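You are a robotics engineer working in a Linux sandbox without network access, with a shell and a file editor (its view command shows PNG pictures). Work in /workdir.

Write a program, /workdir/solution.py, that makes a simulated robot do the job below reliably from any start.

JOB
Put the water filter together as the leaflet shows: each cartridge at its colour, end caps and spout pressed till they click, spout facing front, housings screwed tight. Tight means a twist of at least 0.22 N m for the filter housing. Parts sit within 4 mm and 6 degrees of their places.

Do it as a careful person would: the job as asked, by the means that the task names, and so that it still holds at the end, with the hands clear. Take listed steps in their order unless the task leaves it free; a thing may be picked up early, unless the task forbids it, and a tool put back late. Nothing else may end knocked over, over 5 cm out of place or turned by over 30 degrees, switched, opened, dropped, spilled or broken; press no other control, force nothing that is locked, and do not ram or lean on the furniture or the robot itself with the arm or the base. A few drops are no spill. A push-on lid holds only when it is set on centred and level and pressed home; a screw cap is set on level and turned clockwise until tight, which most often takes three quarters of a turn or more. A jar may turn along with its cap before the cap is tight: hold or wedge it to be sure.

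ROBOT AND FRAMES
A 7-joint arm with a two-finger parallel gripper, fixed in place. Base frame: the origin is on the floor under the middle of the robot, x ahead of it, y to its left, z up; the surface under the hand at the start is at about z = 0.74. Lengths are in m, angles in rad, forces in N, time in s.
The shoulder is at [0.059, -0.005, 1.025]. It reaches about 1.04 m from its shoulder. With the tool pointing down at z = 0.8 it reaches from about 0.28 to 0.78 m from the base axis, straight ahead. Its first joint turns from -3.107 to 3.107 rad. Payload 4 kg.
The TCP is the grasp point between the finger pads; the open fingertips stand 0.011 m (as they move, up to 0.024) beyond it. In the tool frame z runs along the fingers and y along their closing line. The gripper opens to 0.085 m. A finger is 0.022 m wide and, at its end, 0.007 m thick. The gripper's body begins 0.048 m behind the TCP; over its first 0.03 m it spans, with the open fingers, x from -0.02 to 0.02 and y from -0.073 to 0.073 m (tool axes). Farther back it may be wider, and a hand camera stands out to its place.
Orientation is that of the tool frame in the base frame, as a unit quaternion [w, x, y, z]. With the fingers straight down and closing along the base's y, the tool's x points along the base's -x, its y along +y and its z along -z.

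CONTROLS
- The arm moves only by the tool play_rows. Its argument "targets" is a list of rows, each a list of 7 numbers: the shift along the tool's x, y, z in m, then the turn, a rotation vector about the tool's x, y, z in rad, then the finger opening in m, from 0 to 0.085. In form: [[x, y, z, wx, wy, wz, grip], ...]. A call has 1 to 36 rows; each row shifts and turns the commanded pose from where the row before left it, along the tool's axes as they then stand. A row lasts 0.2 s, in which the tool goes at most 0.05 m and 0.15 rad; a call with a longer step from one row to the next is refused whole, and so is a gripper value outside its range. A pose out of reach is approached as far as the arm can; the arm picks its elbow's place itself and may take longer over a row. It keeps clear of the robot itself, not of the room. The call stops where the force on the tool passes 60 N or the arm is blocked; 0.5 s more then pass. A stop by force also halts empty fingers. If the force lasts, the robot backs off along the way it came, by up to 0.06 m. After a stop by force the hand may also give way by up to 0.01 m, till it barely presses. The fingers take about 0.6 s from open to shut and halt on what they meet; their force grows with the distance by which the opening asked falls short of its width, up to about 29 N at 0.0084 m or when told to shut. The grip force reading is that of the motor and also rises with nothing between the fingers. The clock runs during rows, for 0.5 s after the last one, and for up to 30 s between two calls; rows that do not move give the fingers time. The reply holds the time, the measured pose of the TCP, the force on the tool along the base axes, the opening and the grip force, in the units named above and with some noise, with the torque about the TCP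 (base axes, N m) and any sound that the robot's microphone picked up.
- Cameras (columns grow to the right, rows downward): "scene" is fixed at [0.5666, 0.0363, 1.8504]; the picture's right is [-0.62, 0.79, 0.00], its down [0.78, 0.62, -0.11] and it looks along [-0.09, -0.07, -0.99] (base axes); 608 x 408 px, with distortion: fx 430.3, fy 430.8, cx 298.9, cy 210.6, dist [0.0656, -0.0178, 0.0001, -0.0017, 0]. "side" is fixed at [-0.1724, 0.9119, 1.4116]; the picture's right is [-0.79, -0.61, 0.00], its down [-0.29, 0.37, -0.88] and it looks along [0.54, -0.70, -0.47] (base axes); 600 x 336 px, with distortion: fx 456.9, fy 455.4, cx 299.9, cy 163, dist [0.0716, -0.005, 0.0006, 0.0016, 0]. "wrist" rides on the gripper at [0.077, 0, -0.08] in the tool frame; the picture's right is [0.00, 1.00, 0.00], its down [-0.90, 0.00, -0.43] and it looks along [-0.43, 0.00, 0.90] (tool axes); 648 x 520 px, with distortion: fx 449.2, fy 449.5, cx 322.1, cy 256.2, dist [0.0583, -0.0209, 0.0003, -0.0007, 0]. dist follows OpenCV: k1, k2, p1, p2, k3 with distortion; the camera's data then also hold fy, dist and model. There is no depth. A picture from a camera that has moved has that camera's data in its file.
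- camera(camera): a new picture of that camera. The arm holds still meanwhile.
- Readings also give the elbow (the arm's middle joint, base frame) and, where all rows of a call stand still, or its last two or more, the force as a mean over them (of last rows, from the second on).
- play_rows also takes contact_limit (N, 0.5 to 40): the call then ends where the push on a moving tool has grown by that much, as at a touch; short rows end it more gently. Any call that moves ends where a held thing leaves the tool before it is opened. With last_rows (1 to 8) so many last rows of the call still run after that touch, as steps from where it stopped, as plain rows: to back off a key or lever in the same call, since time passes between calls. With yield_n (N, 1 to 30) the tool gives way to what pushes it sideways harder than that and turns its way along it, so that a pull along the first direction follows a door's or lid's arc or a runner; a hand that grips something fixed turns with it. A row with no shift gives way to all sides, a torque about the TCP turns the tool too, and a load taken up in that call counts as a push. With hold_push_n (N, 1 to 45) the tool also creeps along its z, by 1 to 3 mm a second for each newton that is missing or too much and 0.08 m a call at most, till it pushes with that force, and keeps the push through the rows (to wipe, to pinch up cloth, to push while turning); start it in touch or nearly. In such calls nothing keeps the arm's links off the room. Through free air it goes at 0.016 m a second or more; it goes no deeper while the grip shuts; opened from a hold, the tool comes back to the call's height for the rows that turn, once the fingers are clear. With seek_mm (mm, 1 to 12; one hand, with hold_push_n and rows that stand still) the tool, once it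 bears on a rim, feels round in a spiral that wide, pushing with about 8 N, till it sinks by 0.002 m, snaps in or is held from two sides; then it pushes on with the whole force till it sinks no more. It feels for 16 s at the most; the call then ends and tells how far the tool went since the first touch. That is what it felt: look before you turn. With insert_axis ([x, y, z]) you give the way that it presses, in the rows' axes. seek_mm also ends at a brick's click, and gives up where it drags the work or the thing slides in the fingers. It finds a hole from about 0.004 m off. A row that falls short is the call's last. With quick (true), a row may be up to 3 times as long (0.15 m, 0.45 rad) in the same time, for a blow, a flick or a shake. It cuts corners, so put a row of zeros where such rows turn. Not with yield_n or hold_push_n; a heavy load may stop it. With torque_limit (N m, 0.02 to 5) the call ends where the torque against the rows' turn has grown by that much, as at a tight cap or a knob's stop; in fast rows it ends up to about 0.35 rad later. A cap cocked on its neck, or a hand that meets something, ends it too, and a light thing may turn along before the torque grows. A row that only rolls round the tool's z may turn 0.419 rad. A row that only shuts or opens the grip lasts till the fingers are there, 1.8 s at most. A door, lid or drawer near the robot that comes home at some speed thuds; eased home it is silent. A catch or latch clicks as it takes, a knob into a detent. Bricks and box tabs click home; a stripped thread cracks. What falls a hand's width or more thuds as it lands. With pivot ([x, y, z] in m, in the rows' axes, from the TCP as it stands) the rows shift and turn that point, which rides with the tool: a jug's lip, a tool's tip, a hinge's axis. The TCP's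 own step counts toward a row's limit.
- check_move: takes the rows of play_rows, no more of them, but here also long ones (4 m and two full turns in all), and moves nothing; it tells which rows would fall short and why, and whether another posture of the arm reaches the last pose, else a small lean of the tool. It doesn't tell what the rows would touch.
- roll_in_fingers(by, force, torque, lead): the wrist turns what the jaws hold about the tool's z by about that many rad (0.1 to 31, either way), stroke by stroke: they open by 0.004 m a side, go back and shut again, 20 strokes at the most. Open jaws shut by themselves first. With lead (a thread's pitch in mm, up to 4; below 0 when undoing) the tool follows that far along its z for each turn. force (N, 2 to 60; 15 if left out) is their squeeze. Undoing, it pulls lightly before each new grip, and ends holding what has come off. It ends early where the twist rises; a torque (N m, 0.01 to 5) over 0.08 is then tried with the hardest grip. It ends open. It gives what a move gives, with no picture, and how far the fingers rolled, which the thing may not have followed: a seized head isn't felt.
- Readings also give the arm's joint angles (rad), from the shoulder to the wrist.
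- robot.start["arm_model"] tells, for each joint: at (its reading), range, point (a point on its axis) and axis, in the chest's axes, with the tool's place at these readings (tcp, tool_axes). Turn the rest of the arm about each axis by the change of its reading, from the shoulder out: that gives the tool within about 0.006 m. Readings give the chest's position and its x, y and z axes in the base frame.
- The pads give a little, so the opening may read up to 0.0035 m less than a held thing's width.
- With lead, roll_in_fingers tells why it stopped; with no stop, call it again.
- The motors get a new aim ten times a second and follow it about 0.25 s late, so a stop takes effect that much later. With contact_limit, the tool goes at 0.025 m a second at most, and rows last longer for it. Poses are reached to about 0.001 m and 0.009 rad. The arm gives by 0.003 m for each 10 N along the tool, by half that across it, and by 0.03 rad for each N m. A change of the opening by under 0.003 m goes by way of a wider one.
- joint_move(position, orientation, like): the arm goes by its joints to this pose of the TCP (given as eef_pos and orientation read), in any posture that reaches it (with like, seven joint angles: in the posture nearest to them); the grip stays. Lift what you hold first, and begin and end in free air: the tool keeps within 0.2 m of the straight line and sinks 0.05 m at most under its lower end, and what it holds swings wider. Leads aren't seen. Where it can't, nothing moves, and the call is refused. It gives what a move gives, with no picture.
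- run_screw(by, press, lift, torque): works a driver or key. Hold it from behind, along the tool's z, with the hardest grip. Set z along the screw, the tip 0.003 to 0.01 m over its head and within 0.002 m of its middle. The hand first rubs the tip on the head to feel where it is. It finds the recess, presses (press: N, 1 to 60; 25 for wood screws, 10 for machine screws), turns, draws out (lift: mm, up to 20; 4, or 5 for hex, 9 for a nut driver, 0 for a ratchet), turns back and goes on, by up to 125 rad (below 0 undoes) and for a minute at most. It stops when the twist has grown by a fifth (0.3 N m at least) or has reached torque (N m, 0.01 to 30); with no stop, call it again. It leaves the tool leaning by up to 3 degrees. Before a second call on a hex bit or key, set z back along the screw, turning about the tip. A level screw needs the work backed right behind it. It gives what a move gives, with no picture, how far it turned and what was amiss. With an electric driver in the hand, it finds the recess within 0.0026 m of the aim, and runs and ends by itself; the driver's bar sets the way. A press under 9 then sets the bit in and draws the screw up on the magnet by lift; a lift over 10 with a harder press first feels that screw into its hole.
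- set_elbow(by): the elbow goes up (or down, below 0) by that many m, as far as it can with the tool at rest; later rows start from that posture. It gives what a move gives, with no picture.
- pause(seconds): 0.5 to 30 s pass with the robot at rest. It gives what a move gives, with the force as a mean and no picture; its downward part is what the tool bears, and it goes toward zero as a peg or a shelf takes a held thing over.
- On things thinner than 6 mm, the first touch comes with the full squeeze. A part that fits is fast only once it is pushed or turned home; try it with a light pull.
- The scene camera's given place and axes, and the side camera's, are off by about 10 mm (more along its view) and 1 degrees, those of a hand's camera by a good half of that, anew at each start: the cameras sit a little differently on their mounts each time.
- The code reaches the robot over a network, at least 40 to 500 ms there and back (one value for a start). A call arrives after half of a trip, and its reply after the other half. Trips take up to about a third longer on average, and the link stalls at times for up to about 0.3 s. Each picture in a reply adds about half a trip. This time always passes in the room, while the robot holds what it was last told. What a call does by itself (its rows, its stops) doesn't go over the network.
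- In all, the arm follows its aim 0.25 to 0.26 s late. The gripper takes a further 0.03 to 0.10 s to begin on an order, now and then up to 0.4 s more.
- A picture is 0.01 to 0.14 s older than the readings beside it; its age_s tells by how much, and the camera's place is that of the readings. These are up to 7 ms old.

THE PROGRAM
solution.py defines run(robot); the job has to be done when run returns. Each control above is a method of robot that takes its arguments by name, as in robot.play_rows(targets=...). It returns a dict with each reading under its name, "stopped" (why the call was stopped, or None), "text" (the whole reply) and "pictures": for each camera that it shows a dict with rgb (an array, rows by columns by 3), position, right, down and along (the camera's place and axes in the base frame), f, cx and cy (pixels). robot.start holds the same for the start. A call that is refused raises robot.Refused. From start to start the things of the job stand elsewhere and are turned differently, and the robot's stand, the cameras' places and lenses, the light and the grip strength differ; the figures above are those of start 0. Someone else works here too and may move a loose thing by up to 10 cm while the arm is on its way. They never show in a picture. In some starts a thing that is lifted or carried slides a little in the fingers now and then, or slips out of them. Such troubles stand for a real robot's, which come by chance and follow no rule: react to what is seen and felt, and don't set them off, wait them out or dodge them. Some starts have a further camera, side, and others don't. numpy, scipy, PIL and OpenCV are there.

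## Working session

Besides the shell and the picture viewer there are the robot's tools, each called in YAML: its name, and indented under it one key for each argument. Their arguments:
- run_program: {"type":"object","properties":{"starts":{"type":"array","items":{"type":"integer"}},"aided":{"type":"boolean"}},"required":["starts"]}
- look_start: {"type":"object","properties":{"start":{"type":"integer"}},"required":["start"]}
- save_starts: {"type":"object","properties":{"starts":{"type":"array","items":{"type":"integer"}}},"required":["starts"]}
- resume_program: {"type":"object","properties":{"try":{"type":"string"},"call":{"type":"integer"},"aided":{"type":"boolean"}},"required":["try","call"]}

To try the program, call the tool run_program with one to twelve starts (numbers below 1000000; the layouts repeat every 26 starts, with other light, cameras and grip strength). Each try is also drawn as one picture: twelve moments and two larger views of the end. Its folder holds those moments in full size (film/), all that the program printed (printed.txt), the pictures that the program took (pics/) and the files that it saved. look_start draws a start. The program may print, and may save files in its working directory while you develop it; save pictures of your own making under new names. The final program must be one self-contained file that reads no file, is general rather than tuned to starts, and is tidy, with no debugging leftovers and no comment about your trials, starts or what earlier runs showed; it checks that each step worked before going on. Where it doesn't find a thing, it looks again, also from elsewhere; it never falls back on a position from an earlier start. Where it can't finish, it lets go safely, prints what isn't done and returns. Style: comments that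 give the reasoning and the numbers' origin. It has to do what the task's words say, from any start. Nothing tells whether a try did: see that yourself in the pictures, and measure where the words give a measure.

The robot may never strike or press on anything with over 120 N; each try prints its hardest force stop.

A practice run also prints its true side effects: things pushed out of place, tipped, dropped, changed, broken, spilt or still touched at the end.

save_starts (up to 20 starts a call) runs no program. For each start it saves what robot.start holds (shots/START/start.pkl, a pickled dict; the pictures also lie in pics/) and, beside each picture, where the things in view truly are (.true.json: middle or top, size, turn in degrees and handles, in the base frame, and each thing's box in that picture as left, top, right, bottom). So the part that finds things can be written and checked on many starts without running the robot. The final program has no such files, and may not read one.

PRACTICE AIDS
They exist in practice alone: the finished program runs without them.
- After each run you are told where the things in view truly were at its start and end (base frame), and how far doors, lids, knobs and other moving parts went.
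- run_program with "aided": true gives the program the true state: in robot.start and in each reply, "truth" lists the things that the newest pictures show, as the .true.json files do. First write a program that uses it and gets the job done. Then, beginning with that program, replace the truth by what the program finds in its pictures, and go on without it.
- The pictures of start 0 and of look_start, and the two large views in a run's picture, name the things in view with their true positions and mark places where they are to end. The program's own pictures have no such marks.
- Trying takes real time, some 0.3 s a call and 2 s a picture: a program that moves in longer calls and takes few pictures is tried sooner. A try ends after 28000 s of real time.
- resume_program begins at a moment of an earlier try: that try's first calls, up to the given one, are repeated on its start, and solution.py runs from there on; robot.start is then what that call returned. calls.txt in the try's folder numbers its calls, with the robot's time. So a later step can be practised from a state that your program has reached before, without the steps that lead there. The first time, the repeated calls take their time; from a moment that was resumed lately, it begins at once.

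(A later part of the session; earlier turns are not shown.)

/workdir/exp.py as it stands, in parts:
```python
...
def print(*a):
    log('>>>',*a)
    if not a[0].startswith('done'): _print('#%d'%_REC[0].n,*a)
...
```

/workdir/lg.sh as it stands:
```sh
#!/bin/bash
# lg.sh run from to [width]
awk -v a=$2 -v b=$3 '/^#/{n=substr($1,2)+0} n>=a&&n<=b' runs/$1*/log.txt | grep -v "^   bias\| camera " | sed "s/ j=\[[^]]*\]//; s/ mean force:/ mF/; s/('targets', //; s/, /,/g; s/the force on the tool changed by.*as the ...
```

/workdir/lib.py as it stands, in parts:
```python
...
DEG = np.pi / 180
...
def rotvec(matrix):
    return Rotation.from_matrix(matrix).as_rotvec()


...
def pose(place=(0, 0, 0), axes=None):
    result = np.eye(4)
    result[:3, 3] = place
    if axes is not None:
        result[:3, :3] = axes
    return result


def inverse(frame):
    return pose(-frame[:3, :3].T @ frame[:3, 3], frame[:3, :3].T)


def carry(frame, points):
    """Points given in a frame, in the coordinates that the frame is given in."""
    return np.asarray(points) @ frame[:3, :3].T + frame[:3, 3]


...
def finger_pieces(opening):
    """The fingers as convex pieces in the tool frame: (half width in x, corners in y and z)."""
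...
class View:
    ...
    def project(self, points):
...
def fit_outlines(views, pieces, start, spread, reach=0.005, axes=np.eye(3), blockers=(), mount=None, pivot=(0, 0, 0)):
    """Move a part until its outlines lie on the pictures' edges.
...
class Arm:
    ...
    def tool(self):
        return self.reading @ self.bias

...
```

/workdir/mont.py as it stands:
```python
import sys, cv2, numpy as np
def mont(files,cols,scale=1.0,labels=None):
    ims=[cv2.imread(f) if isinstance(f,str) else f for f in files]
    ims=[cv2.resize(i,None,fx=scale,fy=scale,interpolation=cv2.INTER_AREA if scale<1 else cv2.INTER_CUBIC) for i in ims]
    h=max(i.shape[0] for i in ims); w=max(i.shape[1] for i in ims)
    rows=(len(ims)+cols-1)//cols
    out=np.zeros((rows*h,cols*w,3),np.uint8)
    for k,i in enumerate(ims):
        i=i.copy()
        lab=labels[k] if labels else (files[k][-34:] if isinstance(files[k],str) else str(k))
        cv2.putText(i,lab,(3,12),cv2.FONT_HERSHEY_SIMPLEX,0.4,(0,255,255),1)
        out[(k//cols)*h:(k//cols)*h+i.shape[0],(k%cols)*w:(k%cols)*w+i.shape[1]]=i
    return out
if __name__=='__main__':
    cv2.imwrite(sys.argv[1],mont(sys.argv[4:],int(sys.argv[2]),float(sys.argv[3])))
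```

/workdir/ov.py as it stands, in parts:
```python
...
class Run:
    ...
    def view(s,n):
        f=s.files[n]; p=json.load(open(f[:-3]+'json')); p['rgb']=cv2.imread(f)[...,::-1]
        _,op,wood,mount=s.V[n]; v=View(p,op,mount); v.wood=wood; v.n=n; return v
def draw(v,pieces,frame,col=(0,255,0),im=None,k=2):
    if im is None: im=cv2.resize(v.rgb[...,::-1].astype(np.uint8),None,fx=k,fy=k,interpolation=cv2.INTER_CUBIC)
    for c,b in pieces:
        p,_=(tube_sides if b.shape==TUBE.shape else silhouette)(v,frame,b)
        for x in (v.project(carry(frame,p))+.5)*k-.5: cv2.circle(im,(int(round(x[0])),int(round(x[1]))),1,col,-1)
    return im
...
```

```bash
cd /workdir && ./lg.sh 016_start2 14 106 330
```

```text
#15 37.5  move<travel<look_at 9 p=[582.1,26.8,905.7] F=[-0.1,0.1,0.7] M=[-0.01,0.01,-0.01] w=85.1/0  OFF [0.5,-1.2,-0.9]
#16 38.3  hold_still<look_at<calibrate 1 p=[582.0,26.7,906.1] F=[-0.3,-0.4,1.2] M=[0.01,-0.03,0.0] w=85.1/0 mF [-0.04,-0.23,0.13] OFF [0.3,-1.1,-0.3]
#18 43.2  move<travel<look_at 20 p=[561.9,43.2,964.5] F=[0.2,-0.1,0.1] M=[0.03,-0.08,-0.01] w=85.1/0  OFF [0.1,0.2,-0.6]
#19 44.8 set_elbow raise_elbow<travel<look_at [('by',0.2)] p=[561.9,43.1,964.6] F=[0.0,-0.1,-0.5] M=[0.02,0.01,-0.03] w=85.1/0 out of reach,approached as far as the arm can: row 1
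#20 45.7  hold_still<look_at<calibrate 1 p=[561.8,43.2,964.5] F=[0.6,0.0,0.2] M=[0.03,0.01,-0.04] w=85.1/0 mF [0.02,-0.15,-0.07] OFF [-0.1,0.1,-0.1]
   fit 5 fit_base<calibrate grey q=0.99 seen=0.97 at=[543.2,28.0,768.5] d=[-2.8,3.9,0.5] r=[0.0,0.0,-0.38] [-3.5,2.7,-4.3,0.5,0.6,5.9]
   fit 6 fit_block<find_block any q=0.80 seen=0.47 at=[738.7,-422.4,740.5] d=[2.7,-0.4,0.0] r=[0.0,0.0,1.89] 
   fit 7 fit_block<find_block any q=0.21 seen=0.62 at=[745.0,303.3,740.5] d=[-7.0,-6.7,0.0] r=[0.0,0.0,-2.2] 
   fit 8 fit_block<find_block any q=0.12 seen=0.49 at=[700.2,414.0,740.5] d=[4.2,-4.0,0.0] r=[0.0,0.0,-9.99] 
>>> done: finding the parts
=== checkpoint finding the parts call 21
#22 55.5  move<travel<pick 16 p=[504.1,276.0,835.1] F=[-0.2,-0.4,-1.0] M=[-0.03,0.01,-0.01] w=78.1/0  OFF [0.2,-0.8,-0.8]
   fit 9 fit_standing<refit red q=0.87 seen=1.00 at=[503.9,276.8,756.5] d=[0.4,-0.4,0.0] r=[0.0,0.0,0.0] 
#24 56.9  move<travel<pick 2 p=[506.2,275.4,790.2] F=[0.4,-0.4,0.4] M=[0.01,0.01,0.0] w=78.5/0  OFF [2.5,-0.9,-1.0]
   fit 10 fit_standing<refit red q=0.96 seen=1.00 at=[503.9,276.7,756.5] d=[-0.0,-0.1,0.0] r=[0.0,0.0,0.0] 
#26 59.2  feel<pick<bring [7),('contact_limit',4)] p=[504.7,276.0,770.6] F=[0.0,-0.4,0.2] M=[0.04,-0.03,-0.01] w=78.0/0  OFF [0.8,0.1,-0.4]
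#27 60.7  hold_still<set_fingers<pick 1 p=[504.8,276.0,770.8] F=[0.3,-0.9,0.1] M=[-0.01,-0.02,0.0] w=57.8/28 mF [0.2,0.07,-0.22] OFF [0.9,0.1,-0.2]
   fit 11 fit_held<pick red q=0.58 seen=0.75 at=[504.0,275.9,758.1] d=[0.1,0.7,-1.9] r=[0.0,1.24,0.0] 
#29 62.5  move<pick<bring 4 p=[504.2,275.0,790.2] F=[0.0,-0.2,-0.1] M=[-0.01,0.03,0.0] w=57.8/29  OFF [0.3,-0.9,-0.8]
#30 63.7  move<travel<line_up 2 p=[503.4,274.5,836.2] F=[-0.7,-1.4,-0.8] M=[-0.02,0.01,0.03] w=57.8/29  OFF [-0.6,-1.3,0.4]
#31 66.8  move<travel<line_up 12 p=[457.2,14.3,835.7] F=[0.4,0.8,0.2] M=[-0.02,0.0,0.02] w=57.8/29  OFF [0.0,0.8,-0.1]
#32 67.6  move<travel<line_up 1 p=[457.0,13.8,816.0] F=[0.2,0.3,-1.1] M=[0.02,-0.03,0.01] w=57.8/28  OFF [-0.2,0.3,-0.6]
   fit 12 fit_held<check_hold red q=0.60 seen=0.75 at=[456.6,13.8,804.3] d=[0.3,-0.1,-0.6] r=[-0.0,0.14,0.0] 
   fit 13 fit_held<check_hold red q=0.60 seen=0.75 at=[456.6,13.8,804.3] d=[0.3,-0.1,-6.6] r=[-0.0,0.13,-0.0] 
   fit 14 fit_held<check_hold red q=0.60 seen=0.74 at=[456.6,13.8,804.3] d=[0.3,-0.1,-12.6] r=[-0.0,0.14,-0.0] 
   fit 15 fit_held<check_hold red q=0.60 seen=0.75 at=[456.6,13.8,804.3] d=[-4.7,-0.1,-0.7] r=[-0.0,0.16,-0.0] 
   fit 16 fit_held<check_hold red q=0.60 seen=0.75 at=[456.6,13.8,804.3] d=[5.3,-0.1,-0.6] r=[-0.0,0.13,0.0] 
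   fit 17 fit_base<check_base grey q=0.78 seen=0.21 at=[543.1,27.7,768.5] d=[-0.1,-0.3,0.0] r=[0.0,0.0,0.24] 
#34 69.6  move<lower<fit_gasket 4 p=[457.6,13.2,804.0] F=[-0.3,0.3,-0.6] M=[0.02,0.02,0.0] w=57.8/29  OFF [0.4,-0.1,-0.7]
#35 71.8  feel<lower<fit_gasket [7),('contact_limit',3)] p=[457.7,13.7,787.7] F=[0.1,-0.4,0.8] M=[-0.03,-0.01,0.06] w=57.8/29 stopped in row 7: TOUCH OFF [0.5,0.4,-0.0]
#36 72.9  hold_still<set_fingers<let_go 1 p=[457.7,13.7,787.7] F=[0.5,-0.5,-0.4] M=[-0.02,-0.03,0.03] w=68.8/0 mF [-0.28,-0.01,0.23] OFF [0.5,0.4,-0.0]
#37 73.9  move<let_go<fit_gasket 2 p=[458.1,12.6,802.4] F=[-0.5,0.7,-0.5] M=[-0.04,0.02,-0.02] w=68.8/0  OFF [0.9,-0.7,-0.5]
   fit 18 fit_standing<confirm red q=0.65 seen=1.00 at=[457.2,13.3,769.0] d=[0.9,-0.5,0.5] r=[0.0,0.0,0.0] 
>>> done: gasket at the white label
=== checkpoint gasket at the white label call 38
#39 76.8  move<travel<pick 2 p=[457.3,13.9,836.3] F=[-0.1,-0.1,0.0] M=[0.0,-0.01,0.01] w=79.0/0  OFF [-0.1,0.7,-0.5]
#40 80.5  move<travel<pick 15 p=[487.6,361.1,836.3] F=[-0.3,-0.4,0.3] M=[0.01,-0.01,0.02] w=79.0/0  OFF [-0.7,2.2,-0.5]
   fit 19 fit_standing<refit red q=0.93 seen=1.00 at=[478.9,445.3,756.5] d=[0.6,-0.3,0.0] r=[0.0,0.0,0.0] 
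   fit 20 fit_standing<refit red q=0.99 seen=1.00 at=[491.4,360.9,756.5] d=[0.5,-0.3,0.0] r=[0.0,0.0,0.0] 
   fit 21 fit_standing<refit yellow q=0.77 seen=0.90 at=[595.5,309.5,740.5] d=[1.0,-0.8,0.0] r=[0.0,0.0,0.0] 
   fit 22 fit_standing<refit yellow q=0.00 seen=0.03 at=[596.0,392.5,740.5] d=[0.0,0.0,0.0] r=[0.0,0.0,0.0] 
   fit 23 fit_standing<refit yellow q=0.00 seen=0.00 at=[669.1,320.0,740.5] d=[0.0,0.0,0.0] r=[0.0,0.0,0.0] 
#42 81.8  move<travel<pick 2 p=[489.1,358.8,789.2] F=[-0.6,0.2,1.0] M=[-0.02,0.01,-0.02] w=79.0/0  OFF [0.5,0.0,-2.6]
   fit 24 fit_standing<refit red q=0.97 seen=0.61 at=[479.5,445.0,756.5] d=[1.2,-0.6,0.0] r=[0.0,0.0,0.0] 
   fit 25 fit_standing<refit red q=0.98 seen=1.00 at=[492.0,360.9,756.5] d=[0.6,0.0,0.0] r=[0.0,0.0,0.0] 
   fit 26 fit_standing<refit yellow q=1.00 seen=0.13 at=[595.8,309.5,740.5] d=[1.3,-0.8,0.0] r=[0.0,0.0,0.0] 
   fit 27 fit_standing<refit yellow q=0.00 seen=0.00 at=[596.0,392.5,740.5] d=[0.0,0.0,0.0] r=[0.0,0.0,0.0] 
   fit 28 fit_standing<refit yellow q=0.00 seen=0.00 at=[669.1,320.0,740.5] d=[0.0,0.0,0.0] r=[0.0,0.0,0.0] 
#44 84.2  feel<pick<bring [7),('contact_limit',4)] p=[491.0,359.2,770.4] F=[0.2,-0.1,-0.5] M=[-0.01,-0.04,0.01] w=79.0/0  OFF [0.7,-0.5,-1.3]
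#45 85.9  hold_still<set_fingers<pick 1 p=[490.9,359.0,770.2] F=[0.0,0.2,0.5] M=[0.02,0.02,0.0] w=57.9/29 mF [0.21,0.16,0.31] OFF [0.6,-0.7,-1.5]
   fit 29 fit_held<pick red q=0.55 seen=0.77 at=[491.6,359.2,756.6] d=[-1.3,0.6,-0.1] r=[-0.0,-2.82,-0.0] 
#47 87.7  move<pick<bring 4 p=[490.9,359.1,790.8] F=[-0.1,0.3,-0.4] M=[0.0,0.0,0.0] w=57.9/29  OFF [0.6,-0.6,-0.9]
>>> gasket at the black label: the hand can't set the gasket down as it holds it
#48 92.6  move<stand_clear<attempt 21 p=[490.7,359.8,1060.3] F=[0.5,-0.7,-0.8] M=[-0.01,-0.01,0.01] w=57.9/29  OFF [-0.2,0.7,0.3]
#49 94.1  wind_wrist<stand_clear<attempt 4 p=[490.7,359.7,1060.1] F=[-0.1,0.4,-0.3] M=[-0.01,-0.07,0.0] w=57.9/29 mF [-0.2,0.04,0.19] OFF [-0.2,0.5,0.0]
TRUTH [('water filter base',[0.555,0.03,0.763],0,9.0),('housing gasket',[0.479,0.445,0.758],0,-82.0),('sediment cartridge',[0.761,0.315,0.786],0,-108.0),('housing gasket',[0.492,0.36,1.051],8,-82.0),('carbon cartridge',[0.698,0.424,0.786],0,-104.0),('housing gasket',[0.457,0.013,0.77],0,-57.0),('mineral cartridge',[0.677,0.246,0
=== checkpoint look round call 50
#51 96.5  move<travel<overview 8 p=[526.3,326.5,1225.3] F=[0.4,-0.2,-1.2] M=[0.01,-0.03,-0.01] w=57.9/29  OFF [0.3,0.7,0.5]
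#53 100.5  move<travel<overview 15 p=[629.2,0.5,1228.0] F=[-0.8,0.3,-0.2] M=[-0.02,0.01,-0.03] w=57.9/28  OFF [0.4,0.7,2.8]
#55 102.8  move<travel<overview 15 p=[613.6,-127.5,1229.5] F=[-1.4,-5.2,0.4] M=[0.45,-0.08,0.21] w=0.1/23 heard: thud,thud | stopped in row 8: the held thing left the tool; the commanded pose is now the measured one OFF [-0.5,0.7,3.9]
>>> gasket at the black label: a move was stopped: stopped in row 8: the held thing left the tool; the commanded pose is now the measured one
#56 103.9  hold_still<set_fingers<stand_clear 1 p=[614.7,-122.7,1229.5] F=[0.1,-0.1,0.8] M=[-0.02,0.03,-0.01] w=6.2/0 mF [0.09,-0.37,0.13] | heard: thud OFF [1.1,4.8,0.0]
#57 104.9  move<stand_clear<attempt 2 p=[613.6,-121.8,1248.6] F=[0.4,-0.1,-0.1] M=[0.01,0.03,0.02] w=6.2/0  OFF [-0.0,5.7,-0.9]
#58 106.4  wind_wrist<stand_clear<attempt 4 p=[613.5,-121.8,1248.7] F=[-0.6,0.0,-0.3] M=[-0.04,0.0,0.01] w=6.2/0 mF [0.08,-0.08,-0.11] OFF [-0.1,0.0,0.1]
TRUTH [('water filter base',[0.555,0.03,0.763],0,9.0),('housing gasket',[0.479,0.445,0.758],0,-82.0),('sediment cartridge',[0.761,0.315,0.786],0,-108.0),('housing gasket',[0.588,0.104,0.763],132,55.0),('carbon cartridge',[0.698,0.424,0.786],0,-104.0),('housing gasket',[0.457,0.013,0.77],0,-57.0),('mineral cartridge',[0.677,0.246
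=== checkpoint look round call 59
#60 109.3  move<travel<overview 10 p=[525.8,-328.2,1225.7] F=[-0.2,-0.3,0.0] M=[0.0,0.0,0.05] w=85.1/0  OFF [0.1,-1.6,0.5]
#62 113.2  move<travel<overview 15 p=[629.8,0.4,1225.2] F=[0.5,1.1,0.3] M=[0.02,-0.03,-0.01] w=85.1/0  OFF [0.3,0.9,0.3]
#64 117.1  move<travel<overview 15 p=[525.5,325.5,1224.3] F=[-0.2,0.7,-0.1] M=[-0.01,0.0,0.0] w=85.1/0  OFF [-0.6,-0.5,-1.3]
   fit 30 fit_base<check_base grey q=0.94 seen=0.64 at=[543.2,28.3,768.5] d=[-0.0,0.3,0.0] r=[0.0,0.0,0.08] 
   fit 31 fit_block<find_block any q=0.80 seen=0.48 at=[738.6,-422.6,740.5] d=[2.6,-0.6,0.0] r=[0.0,0.0,1.86] 
   fit 32 fit_block<find_block any q=0.13 seen=0.48 at=[700.2,414.4,740.5] d=[4.2,-3.6,0.0] r=[0.0,0.0,-10.74] 
   fit 33 fit_block<find_block any q=0.21 seen=0.62 at=[745.9,302.9,740.5] d=[-6.1,-7.1,0.0] r=[0.0,0.0,0.01] 
#66 122.5  move<travel<overview 9 p=[327.7,381.6,1226.2] F=[0.0,0.9,-0.1] M=[0.0,-0.02,0.0] w=85.1/0  OFF [-1.1,-2.1,0.8]
#68 125.9  move<travel<overview 13 p=[505.2,143.2,1225.2] F=[0.0,0.0,0.3] M=[-0.02,-0.06,-0.01] w=85.1/0  OFF [-0.3,-1.4,0.3]
#70 129.4  move<travel<overview 13 p=[506.3,-144.6,1226.6] F=[-0.3,0.0,-0.2] M=[0.02,0.0,0.01] w=85.1/0  OFF [0.9,0.1,1.5]
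#72 133.1  move<travel<overview 13 p=[329.5,-386.0,1226.3] F=[-0.1,-0.4,0.0] M=[0.01,0.02,-0.01] w=85.1/0  OFF [0.8,-1.3,1.0]
#74 137.3  move<travel<overview 16 p=[666.9,-282.8,1225.5] F=[-1.1,0.1,-0.5] M=[0.01,0.02,-0.01] w=85.1/0  OFF [0.4,0.5,0.3]
#76 143.2  move<travel<overview 25 p=[667.3,281.6,1223.3] F=[1.1,0.4,-0.2] M=[0.01,0.04,0.0] w=85.1/0  OFF [0.5,-0.9,-1.9]
   fit 34 fit_block<find_block any q=0.69 seen=0.50 at=[738.6,-422.6,740.5] d=[-1.4,-0.6,0.0] r=[0.0,0.0,1.82] 
   fit 35 fit_block<find_block any q=0.16 seen=0.29 at=[956.5,206.5,740.5] d=[4.5,-3.5,0.0] r=[0.0,0.0,-0.1] 
   fit 36 fit_block<find_block any q=0.05 seen=0.24 at=[194.2,224.9,740.5] d=[2.2,-1.1,0.0] r=[0.0,0.0,3.14] 
STOCK [('gasket','fitted',[457.2,13.3,768.5]),('gasket','loose',[478.6,446.0,756.5]),('end cap','loose',[594.7,310.5,740.5]),('end cap','loose',[669.2,320.1,740.5]),('end cap','loose',[596.1,392.8,740.5]),('housing','loose',[508.5,-318.8,740.5]),('housing','loose',[555.7,-168.4,740.5]),('housing','loose',[651.3,-138.0,740.5]),('
#78 159.3  move<travel<pick 22 p=[479.0,444.9,788.8] F=[0.6,-0.2,0.4] M=[0.03,-0.01,-0.01] w=78.3/0  OFF [0.4,-0.6,-2.1]
   fit 37 fit_standing<refit red q=0.94 seen=1.00 at=[479.6,445.1,756.5] d=[1.0,-0.9,0.0] r=[0.0,0.0,0.0] 
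#80 161.6  feel<pick<bring [7),('contact_limit',4)] p=[479.9,443.9,770.4] F=[-0.3,-0.2,0.2] M=[-0.01,-0.01,-0.01] w=78.3/0  OFF [0.6,-0.8,-0.5]
#81 163.2  hold_still<set_fingers<pick 1 p=[480.0,444.0,770.8] F=[-0.7,-0.1,0.9] M=[0.05,-0.02,0.01] w=58.1/29 mF [-0.2,-0.21,-0.05] OFF [0.7,-0.7,-0.1]
   fit 38 fit_held<pick red q=0.50 seen=0.77 at=[478.1,443.3,755.3] d=[-1.9,0.2,1.3] r=[0.0,-3.11,0.0] 
#83 164.9  move<pick<bring 4 p=[479.6,443.7,791.5] F=[0.0,0.0,0.2] M=[0.01,0.0,0.01] w=58.1/29  OFF [0.3,-1.0,0.6]
#84 166.8  move<travel<line_up 4 p=[478.3,442.9,881.4] F=[-0.7,-0.3,0.2] M=[-0.01,0.02,-0.02] w=58.1/29  OFF [-1.1,-1.6,0.4]
#85 171.2  move<travel<line_up 19 p=[544.3,27.9,880.5] F=[-0.2,-0.3,0.3] M=[0.0,-0.01,0.01] w=58.1/28  OFF [1.0,0.5,-0.5]
#86 172.6  move<travel<line_up 3 p=[545.2,28.1,816.3] F=[-0.2,0.1,0.3] M=[-0.01,0.02,0.0] w=58.1/29  OFF [1.9,0.7,0.1]
   fit 39 fit_held<check_hold red q=0.54 seen=0.75 at=[544.9,28.3,805.1] d=[1.6,0.1,-4.3] r=[0.0,-1.8,0.0] 
   fit 40 fit_held<check_hold red q=0.50 seen=0.78 at=[543.7,28.1,801.0] d=[0.3,0.0,-6.2] r=[0.0,1.21,0.0] 
   fit 41 fit_held<check_hold red q=0.50 seen=0.78 at=[543.7,28.1,800.9] d=[0.3,0.0,-12.1] r=[0.0,1.22,-0.0] 
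   fit 42 fit_held<check_hold red q=0.48 seen=0.75 at=[544.6,28.2,803.8] d=[-3.8,0.0,-3.0] r=[0.0,-0.72,0.0] 
   fit 43 fit_held<check_hold red q=0.35 seen=0.76 at=[550.0,26.0,808.3] d=[11.2,3.0,-7.5] r=[0.0,-2.68,-0.0] 
   fit 44 fit_base<check_base grey q=0.96 seen=0.43 at=[543.2,27.5,768.5] d=[0.1,-0.4,0.0] r=[0.0,0.0,-0.07] 
#88 174.9  move<lower<fit_gasket 5 p=[542.1,27.1,800.0] F=[0.2,0.4,0.8] M=[0.02,-0.03,0.0] w=58.1/29  OFF [0.9,-0.1,-0.4]
#89 176.1  feel<lower<fit_gasket [7),('contact_limit',3)] p=[542.3,27.4,798.9] F=[-0.7,0.8,0.3] M=[-0.04,-0.02,-0.01] w=58.1/29 stopped in row 3: TOUCH OFF [0.9,0.2,-0.1]
#90 176.9  move<lower<fit_gasket 1 p=[541.7,26.4,801.8] F=[-0.2,0.3,-0.1] M=[-0.01,0.0,0.0] w=58.1/29  OFF [0.5,-0.8,-0.6]
   fit 45 fit_held<check_hold red q=0.46 seen=0.72 at=[542.3,27.0,793.5] d=[1.3,-0.3,-3.1] r=[0.0,0.3,0.0] 
   fit 46 fit_held<check_hold red q=0.49 seen=0.78 at=[539.9,26.4,785.9] d=[-1.5,-0.1,-1.6] r=[0.0,3.81,-0.0] 
   fit 47 fit_held<check_hold red q=0.50 seen=0.78 at=[539.9,26.4,785.9] d=[-1.5,-0.1,-7.6] r=[0.0,3.8,0.0] 
   fit 48 fit_held<check_hold red q=0.49 seen=0.78 at=[540.0,26.4,786.1] d=[-6.4,-0.1,4.2] r=[0.0,3.88,0.0] 
   fit 49 fit_held<check_hold red q=0.47 seen=0.73 at=[542.0,26.9,794.3] d=[6.0,-0.3,-3.9] r=[0.0,-3.8,0.0] 
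#92 178.5  move<lower<fit_gasket 2 p=[541.1,27.4,799.5] F=[2.3,2.8,0.9] M=[0.07,-0.05,-0.05] w=58.1/29  OFF [0.4,0.5,2.0]
#93 180.0  feel<lower<fit_gasket [7),('contact_limit',3)] p=[540.4,28.4,791.7] F=[1.1,2.9,-1.0] M=[0.03,0.01,-0.01] w=58.1/28 stopped in row 4: TOUCH OFF [-0.4,1.5,-0.0]
#94 181.1  move<lower<fit_gasket 2 p=[540.0,26.4,799.6] F=[0.2,0.4,-0.1] M=[0.03,-0.03,-0.01] w=58.1/29  OFF [-0.7,-0.5,0.1]
   fit 50 fit_held<check_hold red q=0.47 seen=0.65 at=[545.0,30.1,804.3] d=[5.2,-2.3,-12.9] r=[0.0,12.79,-0.0] 
   fit 51 fit_held<check_hold red q=0.34 seen=0.79 at=[544.8,21.1,791.4] d=[3.2,6.4,-6.0] r=[0.0,20.45,-0.0] 
   fit 52 fit_held<check_hold red q=0.36 seen=0.79 at=[556.1,23.8,802.1] d=[15.1,5.7,-22.4] r=[0.0,19.14,-0.0] 
   fit 53 fit_held<check_hold red q=0.44 seen=0.70 at=[543.2,29.6,794.9] d=[-1.9,-2.2,-3.5] r=[0.0,21.46,-0.0] 
   fit 54 fit_held<check_hold red q=0.47 seen=0.65 at=[545.0,30.1,804.3] d=[10.2,-2.3,-12.9] r=[0.0,12.81,-0.0] 
#96 183.4  move<lower<fit_gasket 5 p=[539.9,27.4,791.8] F=[4.0,4.0,6.8] M=[0.14,0.05,-0.02] w=58.1/29  OFF [3.0,3.6,6.0]
#97 184.4  feel<lower<fit_gasket [9),('contact_limit',3)] p=[539.7,27.5,791.9] F=[-1.0,0.1,0.2] M=[0.0,-0.01,0.02] w=58.1/29 stopped in row 2: TOUCH OFF [-0.2,0.1,0.1]
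#98 185.3  move<lower<fit_gasket 1 p=[539.6,27.4,791.8] F=[1.5,4.4,7.0] M=[0.12,-0.01,0.04] w=58.1/29  OFF [2.7,3.6,4.0]
   fit 55 fit_held<check_hold red q=0.00 seen=0.65 at=[545.4,31.5,795.1] d=[0.0,0.0,0.0] r=[0.0,0.0,-0.0] 
   fit 56 fit_held<check_hold red q=0.74 seen=0.66 at=[463.3,13.6,768.9] d=[-77.5,4.3,35.5] r=[0.0,59.3,-0.0] 
   fit 57 fit_held<check_hold red q=0.00 seen=0.71 at=[543.2,31.2,783.3] d=[0.0,0.0,0.0] r=[0.0,0.0,-0.0] 
   fit 58 fit_held<check_hold red q=0.53 seen=0.43 at=[498.5,20.2,798.3] d=[-52.9,3.5,5.9] r=[0.0,73.59,-0.0] 
   fit 59 fit_held<check_hold red q=0.44 seen=0.48 at=[561.6,37.5,815.3] d=[17.8,-3.4,-23.0] r=[0.0,13.01,-0.0] 
#100 189.4  move<lower<fit_gasket 25 p=[552.1,29.4,789.5] F=[-4.5,-0.5,5.1] M=[0.03,0.17,0.05] w=58.1/28 stops so far: 1,the hardest at 70 N | stopped in row 14: the force on the tool passed its limit at 70 N (the readings are from after the stop); the commanded pose is now the measured one OFF [1.0,-0.0,9.2]
>>> gasket at the black label: a move was stopped: stopped in row 14: the force on the tool passed its limit at 70 N (the readings are from after the stop); the commanded pose is now the measured one
#101 190.7  move<stand_clear<attempt 21 p=[552.1,29.4,789.5] F=[-5.0,0.3,4.6] M=[0.04,0.16,0.0] w=58.1/29 out of reach,approached as far as the arm can: row 2 (row 2: joint 6 at its end (1 is at the shoulder); short by 0.005 m and 0.0 rad) | stops so far: 1,the hardest at 70 N
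>>> gasket at the black label: a pose was out of the arm's reach
#102 191.9  move<stand_clear<attempt 21 p=[552.1,29.4,789.5] F=[-4.5,0.1,4.6] M=[0.02,0.13,0.0] w=58.1/29 out of reach,approached as far as the arm can: row 2 (row 2: joint 6 at its end (1 is at the shoulder); short by 0.006 m and 0.0 rad) | stops so far: 1,the hardest at 70 N
>>> gasket at the black label: a pose was out of the arm's reach
=== checkpoint gasket at the black label call 102
#103 193.2  move<stand_clear<finish 21 p=[552.1,29.4,789.5] F=[-4.8,-0.6,4.9] M=[-0.03,0.15,-0.02] w=58.1/29 out of reach,approached as far as the arm can: row 2 (row 2: joint 6 at its end (1 is at the shoulder); short by 0.005 m and 0.0 rad) | stops so far: 1,the hardest at 70 N
>>> on leaving: a pose was out of the arm's reach
#104 194.7  move<travel<put_back 6 p=[552.1,29.4,789.5] F=[-3.4,0.1,5.2] M=[0.04,0.11,-0.03] w=58.1/29 out of reach,approached as far as the arm can: row 1 (row 1: joint 6 at its end (1 is at the shoulder); short by 0.009 m and 0.0 rad) | stops so far: 1,the hardest at 70 N
>>> on leaving: a pose was out of the arm's reach
#105 195.9  move<stand_clear<finish 21 p=[552.1,29.4,789.5] F=[-4.8,0.2,5.6] M=[0.02,0.1,0.04] w=58.1/29 out of reach,approached as far as the arm can: row 2 (row 2: joint 6 at its end (1 is at the shoulder); short by 0.005 m and 0.0 rad) | stops so far: 1,the hardest at 70 N
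>>> on leaving: a pose was out of the arm's reach
>>> NOT done: gasket at the black label,gasket at the green label,cartridge at the white label,cartridge at the black label,cartridge at the green label,end cap at the white label,end cap at the black label,end cap at the green label,housing at the white label,housing at the black label,housing at the green label,spout
```

View /workdir/runs/016_start2/film.png

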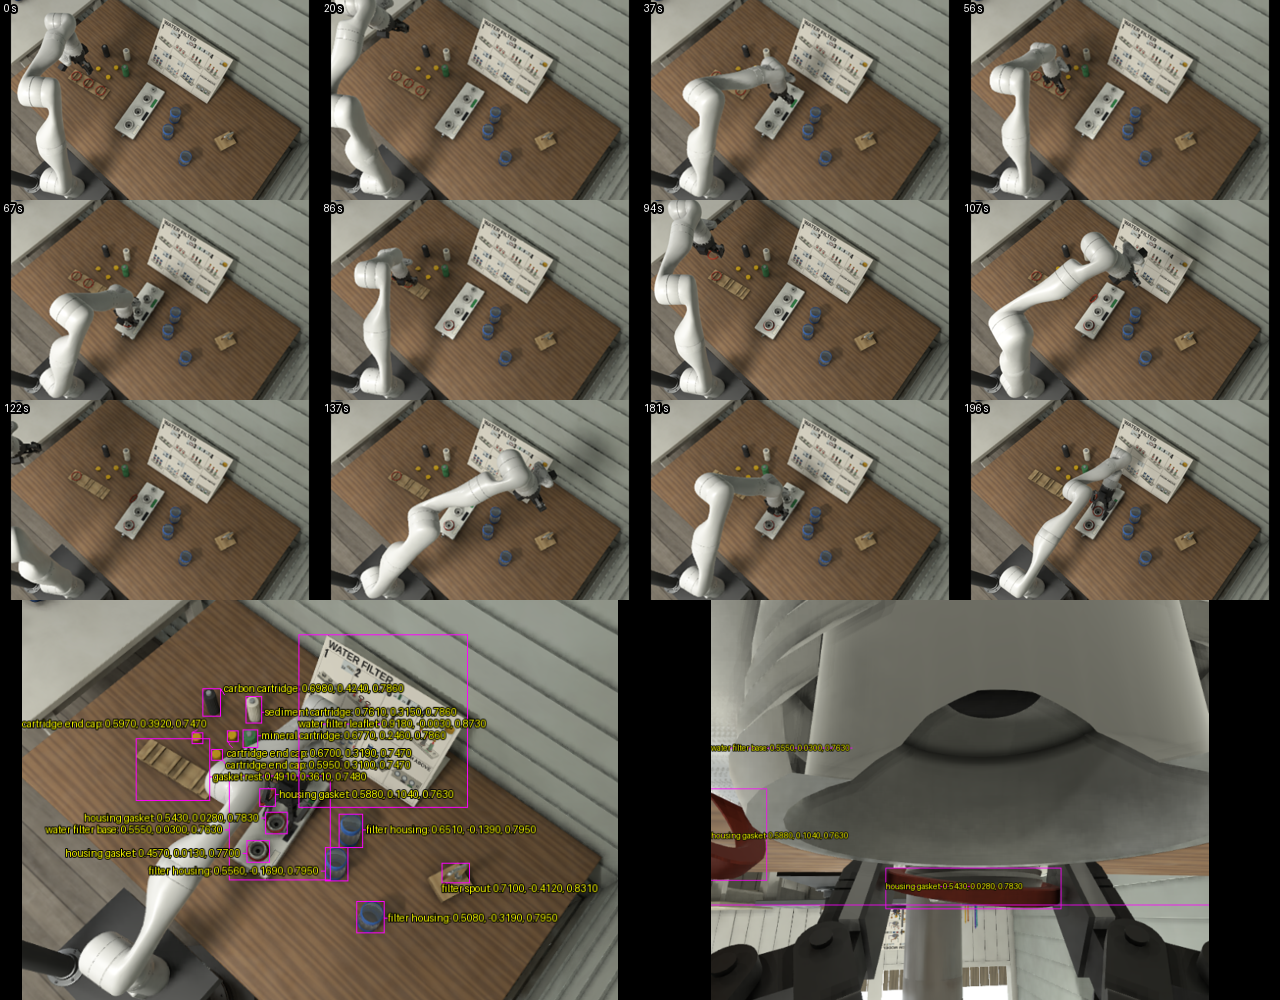

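```bash
cd /workdir && cat ov.py && python3 ov.py 016_start2/ 11 12 29 38 39 45 && grep TRUTH runs/016_start2/log.txt | cut -c1-400
```

```text
"""ov.py run fit... : overlay fits"""
from lib import *
import pickle,json,glob,sys
from mont import mont
class Run:
    def __init__(s,run):
        s.d=glob.glob(f'runs/{run}'+('' if run[-1]=='/' else '*'))[0]; V,s.fits=pickle.load(open(s.d+'/fits.pkl','rb')); s.V={v[0]:v for v in V}
        s.files=sorted(glob.glob(s.d+'/pics/*_wrist.png'),key=lambda f:int(f.split('/')[-1].split('_')[0]))
        s.files=dict(zip([v[0] for v in V][::-1],s.files[::-1]))
    def view(s,n):
        f=s.files[n]; p=json.load(open(f[:-3]+'json')); p['rgb']=cv2.imread(f)[...,::-1]
        _,op,wood,mount=s.V[n]; v=View(p,op,mount); v.wood=wood; v.n=n; return v
def draw(v,pieces,frame,col=(0,255,0),im=None,k=2):
    if im is None: im=cv2.resize(v.rgb[...,::-1].astype(np.uint8),None,fx=k,fy=k,interpolation=cv2.INTER_CUBIC)
    for c,b in pieces:
        p,_=(tube_sides if b.shape==TUBE.shape else silhouette)(v,frame,b)
        for x in (v.project(carry(frame,p))+.5)*k-.5: cv2.circle(im,(int(round(x[0])),int(round(x[1]))),1,col,-1)
    return im
if __name__=='__main__':
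    R=Run(sys.argv[1]); ims=[]
    for a in sys.argv[2:]:
        if a[0]=='p': ims.append(cv2.resize(R.view(int(a[1:])).rgb[...,::-1].astype(np.uint8),None,fx=2,fy=2)); continue
        f=R.fits[int(a)]; v=R.view(f['views'][0]); ims.append(draw(v,f['pieces'],f['fit']))
    n=len(ims); c=1 if n==1 else 2 if n<=4 else 3 if n<=9 else 4
    cv2.imwrite('v/a.png',mont(ims,c,{1:1,2:.6,3:.4,4:.3}[c],sys.argv[2:]))
TRUTH [('water filter base', [0.555, 0.03, 0.763], 0, 9.0), ('housing gasket', [0.479, 0.445, 0.758], 0, -82.0), ('sediment cartridge', [0.761, 0.315, 0.786], 0, -108.0), ('housing gasket', [0.492, 0.36, 1.051], 8, -82.0), ('carbon cartridge', [0.698, 0.424, 0.786], 0, -104.0), ('housing gasket', [0.457, 0.013, 0.77], 0, -57.0), ('mineral cartridge', [0.677, 0.246, 0.786], 0, -127.0), ('cartridge 
TRUTH [('water filter base', [0.555, 0.03, 0.763], 0, 9.0), ('housing gasket', [0.479, 0.445, 0.758], 0, -82.0), ('sediment cartridge', [0.761, 0.315, 0.786], 0, -108.0), ('housing gasket', [0.588, 0.104, 0.763], 132, 55.0), ('carbon cartridge', [0.698, 0.424, 0.786], 0, -104.0), ('housing gasket', [0.457, 0.013, 0.77], 0, -57.0), ('mineral cartridge', [0.677, 0.246, 0.786], 0, -127.0), ('cartridg
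```

View /workdir/v/a.png

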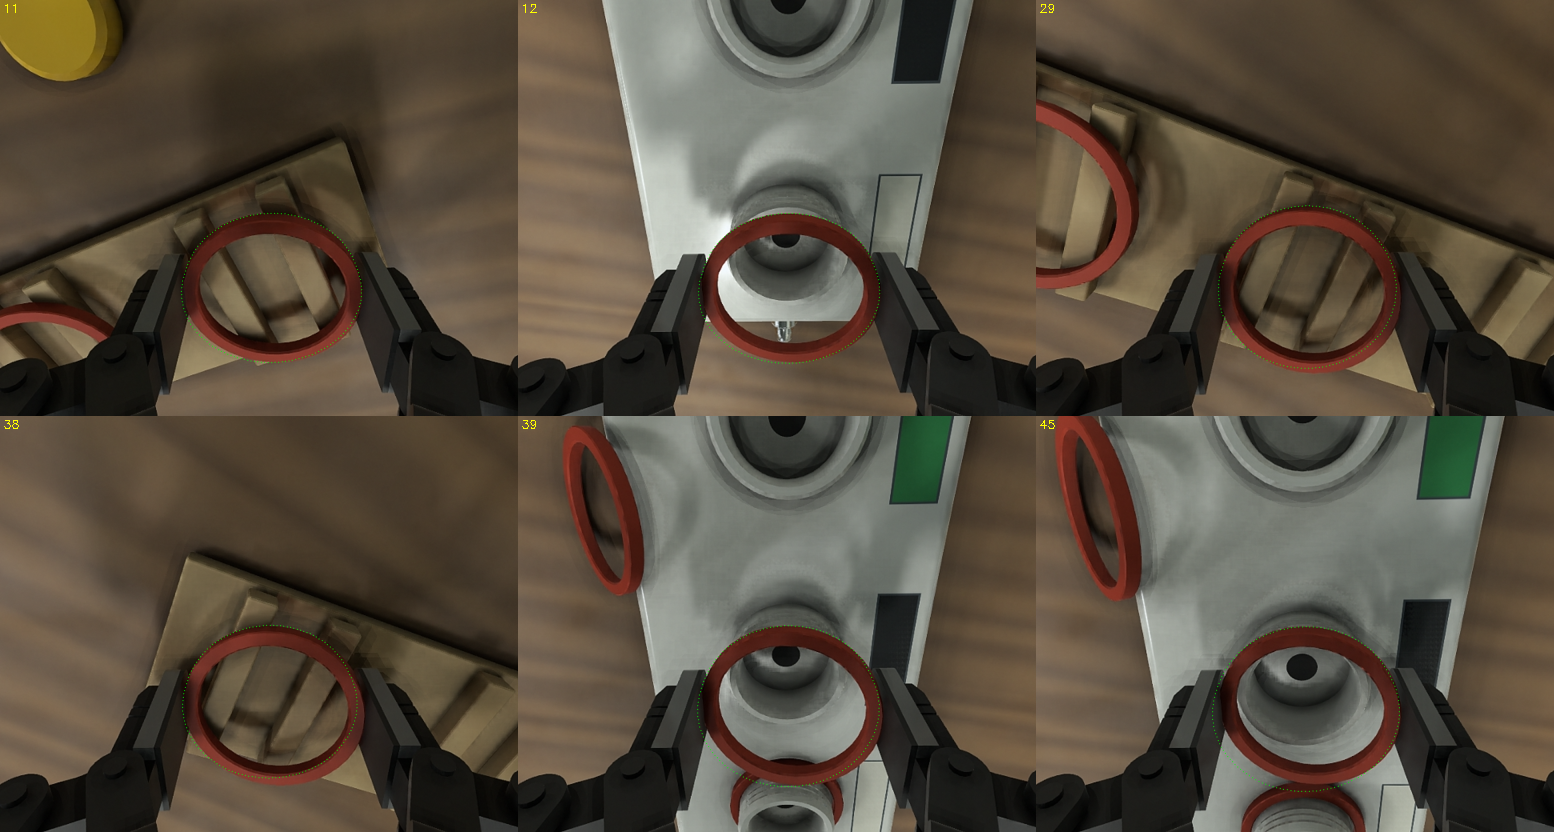

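```bash
cd /workdir && grep -h "fit_held\|calibrate grey" runs/016_start1/log.txt | cut -c1-150 | head -20; cat > t14.py <<'E'
from ov import *
ims=[]
for run,idx in (('016_start2/',[12,39]),('016_start1/',None)):
    R=Run(run)
    if idx is None: idx=[i for i,f in enumerate(R.fits) if f['pieces'][0][0]=='red' and f['spread'][1]==0.0003][1:9:6]
    for i in idx:
        f=R.fits[i]; v=R.view(f['views'][0])
        fit=fit_outlines([v],f['pieces'],f['start'],[.002,.002,.003,0.01,.03,0],0.003,v.tool[:3,:3])
        h=inverse(v.tool)@fit.pose
        print(run,i,round(fit.quality,2),np.round(h[:3,3]*1000,1),np.round((inverse(v.tool)@f['start'])[:3,3]*1000,1),np.round(v.tool[:3,:3].T@rotvec(fit.pose[:3,:3]@f['start'][:3,:3].T)/DEG,1), v.opening)
        im=draw(v,f['pieces'],fit.pose,k=3)
        for half,c in finger_pieces(v.opening)[::3]:
            pts=carry(v.tool,np.vstack([np.c_[np.full(len(c),x),c] for x in(-half,half)]))
            px=(v.project(pts)+.5)*3-.5
            for a,b in [(0,1),(1,2),(2,3),(3,0),(4,5),(5,6),(6,7),(7,4),(0,4),(1,5),(2,6),(3,7)]:
                cv2.line(im,tuple(px[a].round().astype(int)),tuple(px[b].round().astype(int)),(255,255,0),1)
        im=cv2.convertScaleAbs(im,alpha=1.6)
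        ims.append(im[720:1500,420:1620])
cv2.imwrite('v/a.png',mont(ims,2,.65,list('abcd')))
E
python3 t14.py
```

```text
   fit 5 fit_base<calibrate grey q=0.97 seen=0.98 at=[577.3, 70.0, 767.8] d=[3.6, 9.1, -0.2] r=[0.0, 0.0, 0.59] [-7.4, -1.6, -3.5, 5.5, -4.1, -9.6]
   fit 10 fit_held<pick red q=0.54 seen=0.75 at=[492.4, 333.0, 757.0] d=[-0.3, 0.3, -1.4] r=[0.0, 1.34, 0.0] 
   fit 11 fit_held<check_hold red q=0.55 seen=0.73 at=[584.5, 157.8, 805.2] d=[1.1, -0.0, -2.1] r=[0.0, 0.38, 0.0] 
   fit 12 fit_held<check_hold red q=0.56 seen=0.73 at=[584.5, 157.8, 805.2] d=[1.1, -0.0, -8.0] r=[0.0, 0.39, 0.0] 
   fit 13 fit_held<check_hold red q=0.55 seen=0.73 at=[584.5, 157.8, 805.3] d=[1.1, -0.0, -14.2] r=[0.0, 0.34, 0.0] 
   fit 14 fit_held<check_hold red q=0.55 seen=0.73 at=[584.5, 157.8, 805.3] d=[-3.9, -0.0, -2.2] r=[0.0, 0.42, 0.0] 
   fit 15 fit_held<check_hold red q=0.55 seen=0.73 at=[584.5, 157.8, 805.4] d=[6.1, -0.0, -2.2] r=[0.0, 0.3, 0.0] 
   fit 26 fit_held<pick red q=0.96 seen=0.76 at=[466.4, 413.6, 756.0] d=[0.1, -0.1, -0.1] r=[-0.0, -0.12, 0.0] 
   fit 27 fit_held<check_hold red q=1.00 seen=0.76 at=[576.3, 70.5, 801.0] d=[0.2, 0.0, -0.2] r=[0.0, 0.28, 0.0] 
   fit 34 fit_held<pick red q=0.86 seen=0.73 at=[440.0, 494.7, 757.0] d=[0.5, -0.2, -0.9] r=[-0.0, 0.88, -0.0] 
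016_start2/ 12 1.0 [-0.6  1.  12.1] [-0.8  0.7 12.2] [-3.5  0.4  0. ] 0.0578
016_start2/ 39 0.92 [ 0.   1.2 10.7] [-2.2  0.2 15.5] [-8.2  0.  -0. ] 0.0581
016_start1/ 11 0.99 [ 1.3 -0.3 13.3] [ 0.6  0.3 14.2] [5.  0.9 0. ] 0.0576
016_start1/ 27 1.0 [ 0.5 -0.  14.9] [ 0.3 -0.1 15.2] [0.  0.3 0. ] 0.0578
```

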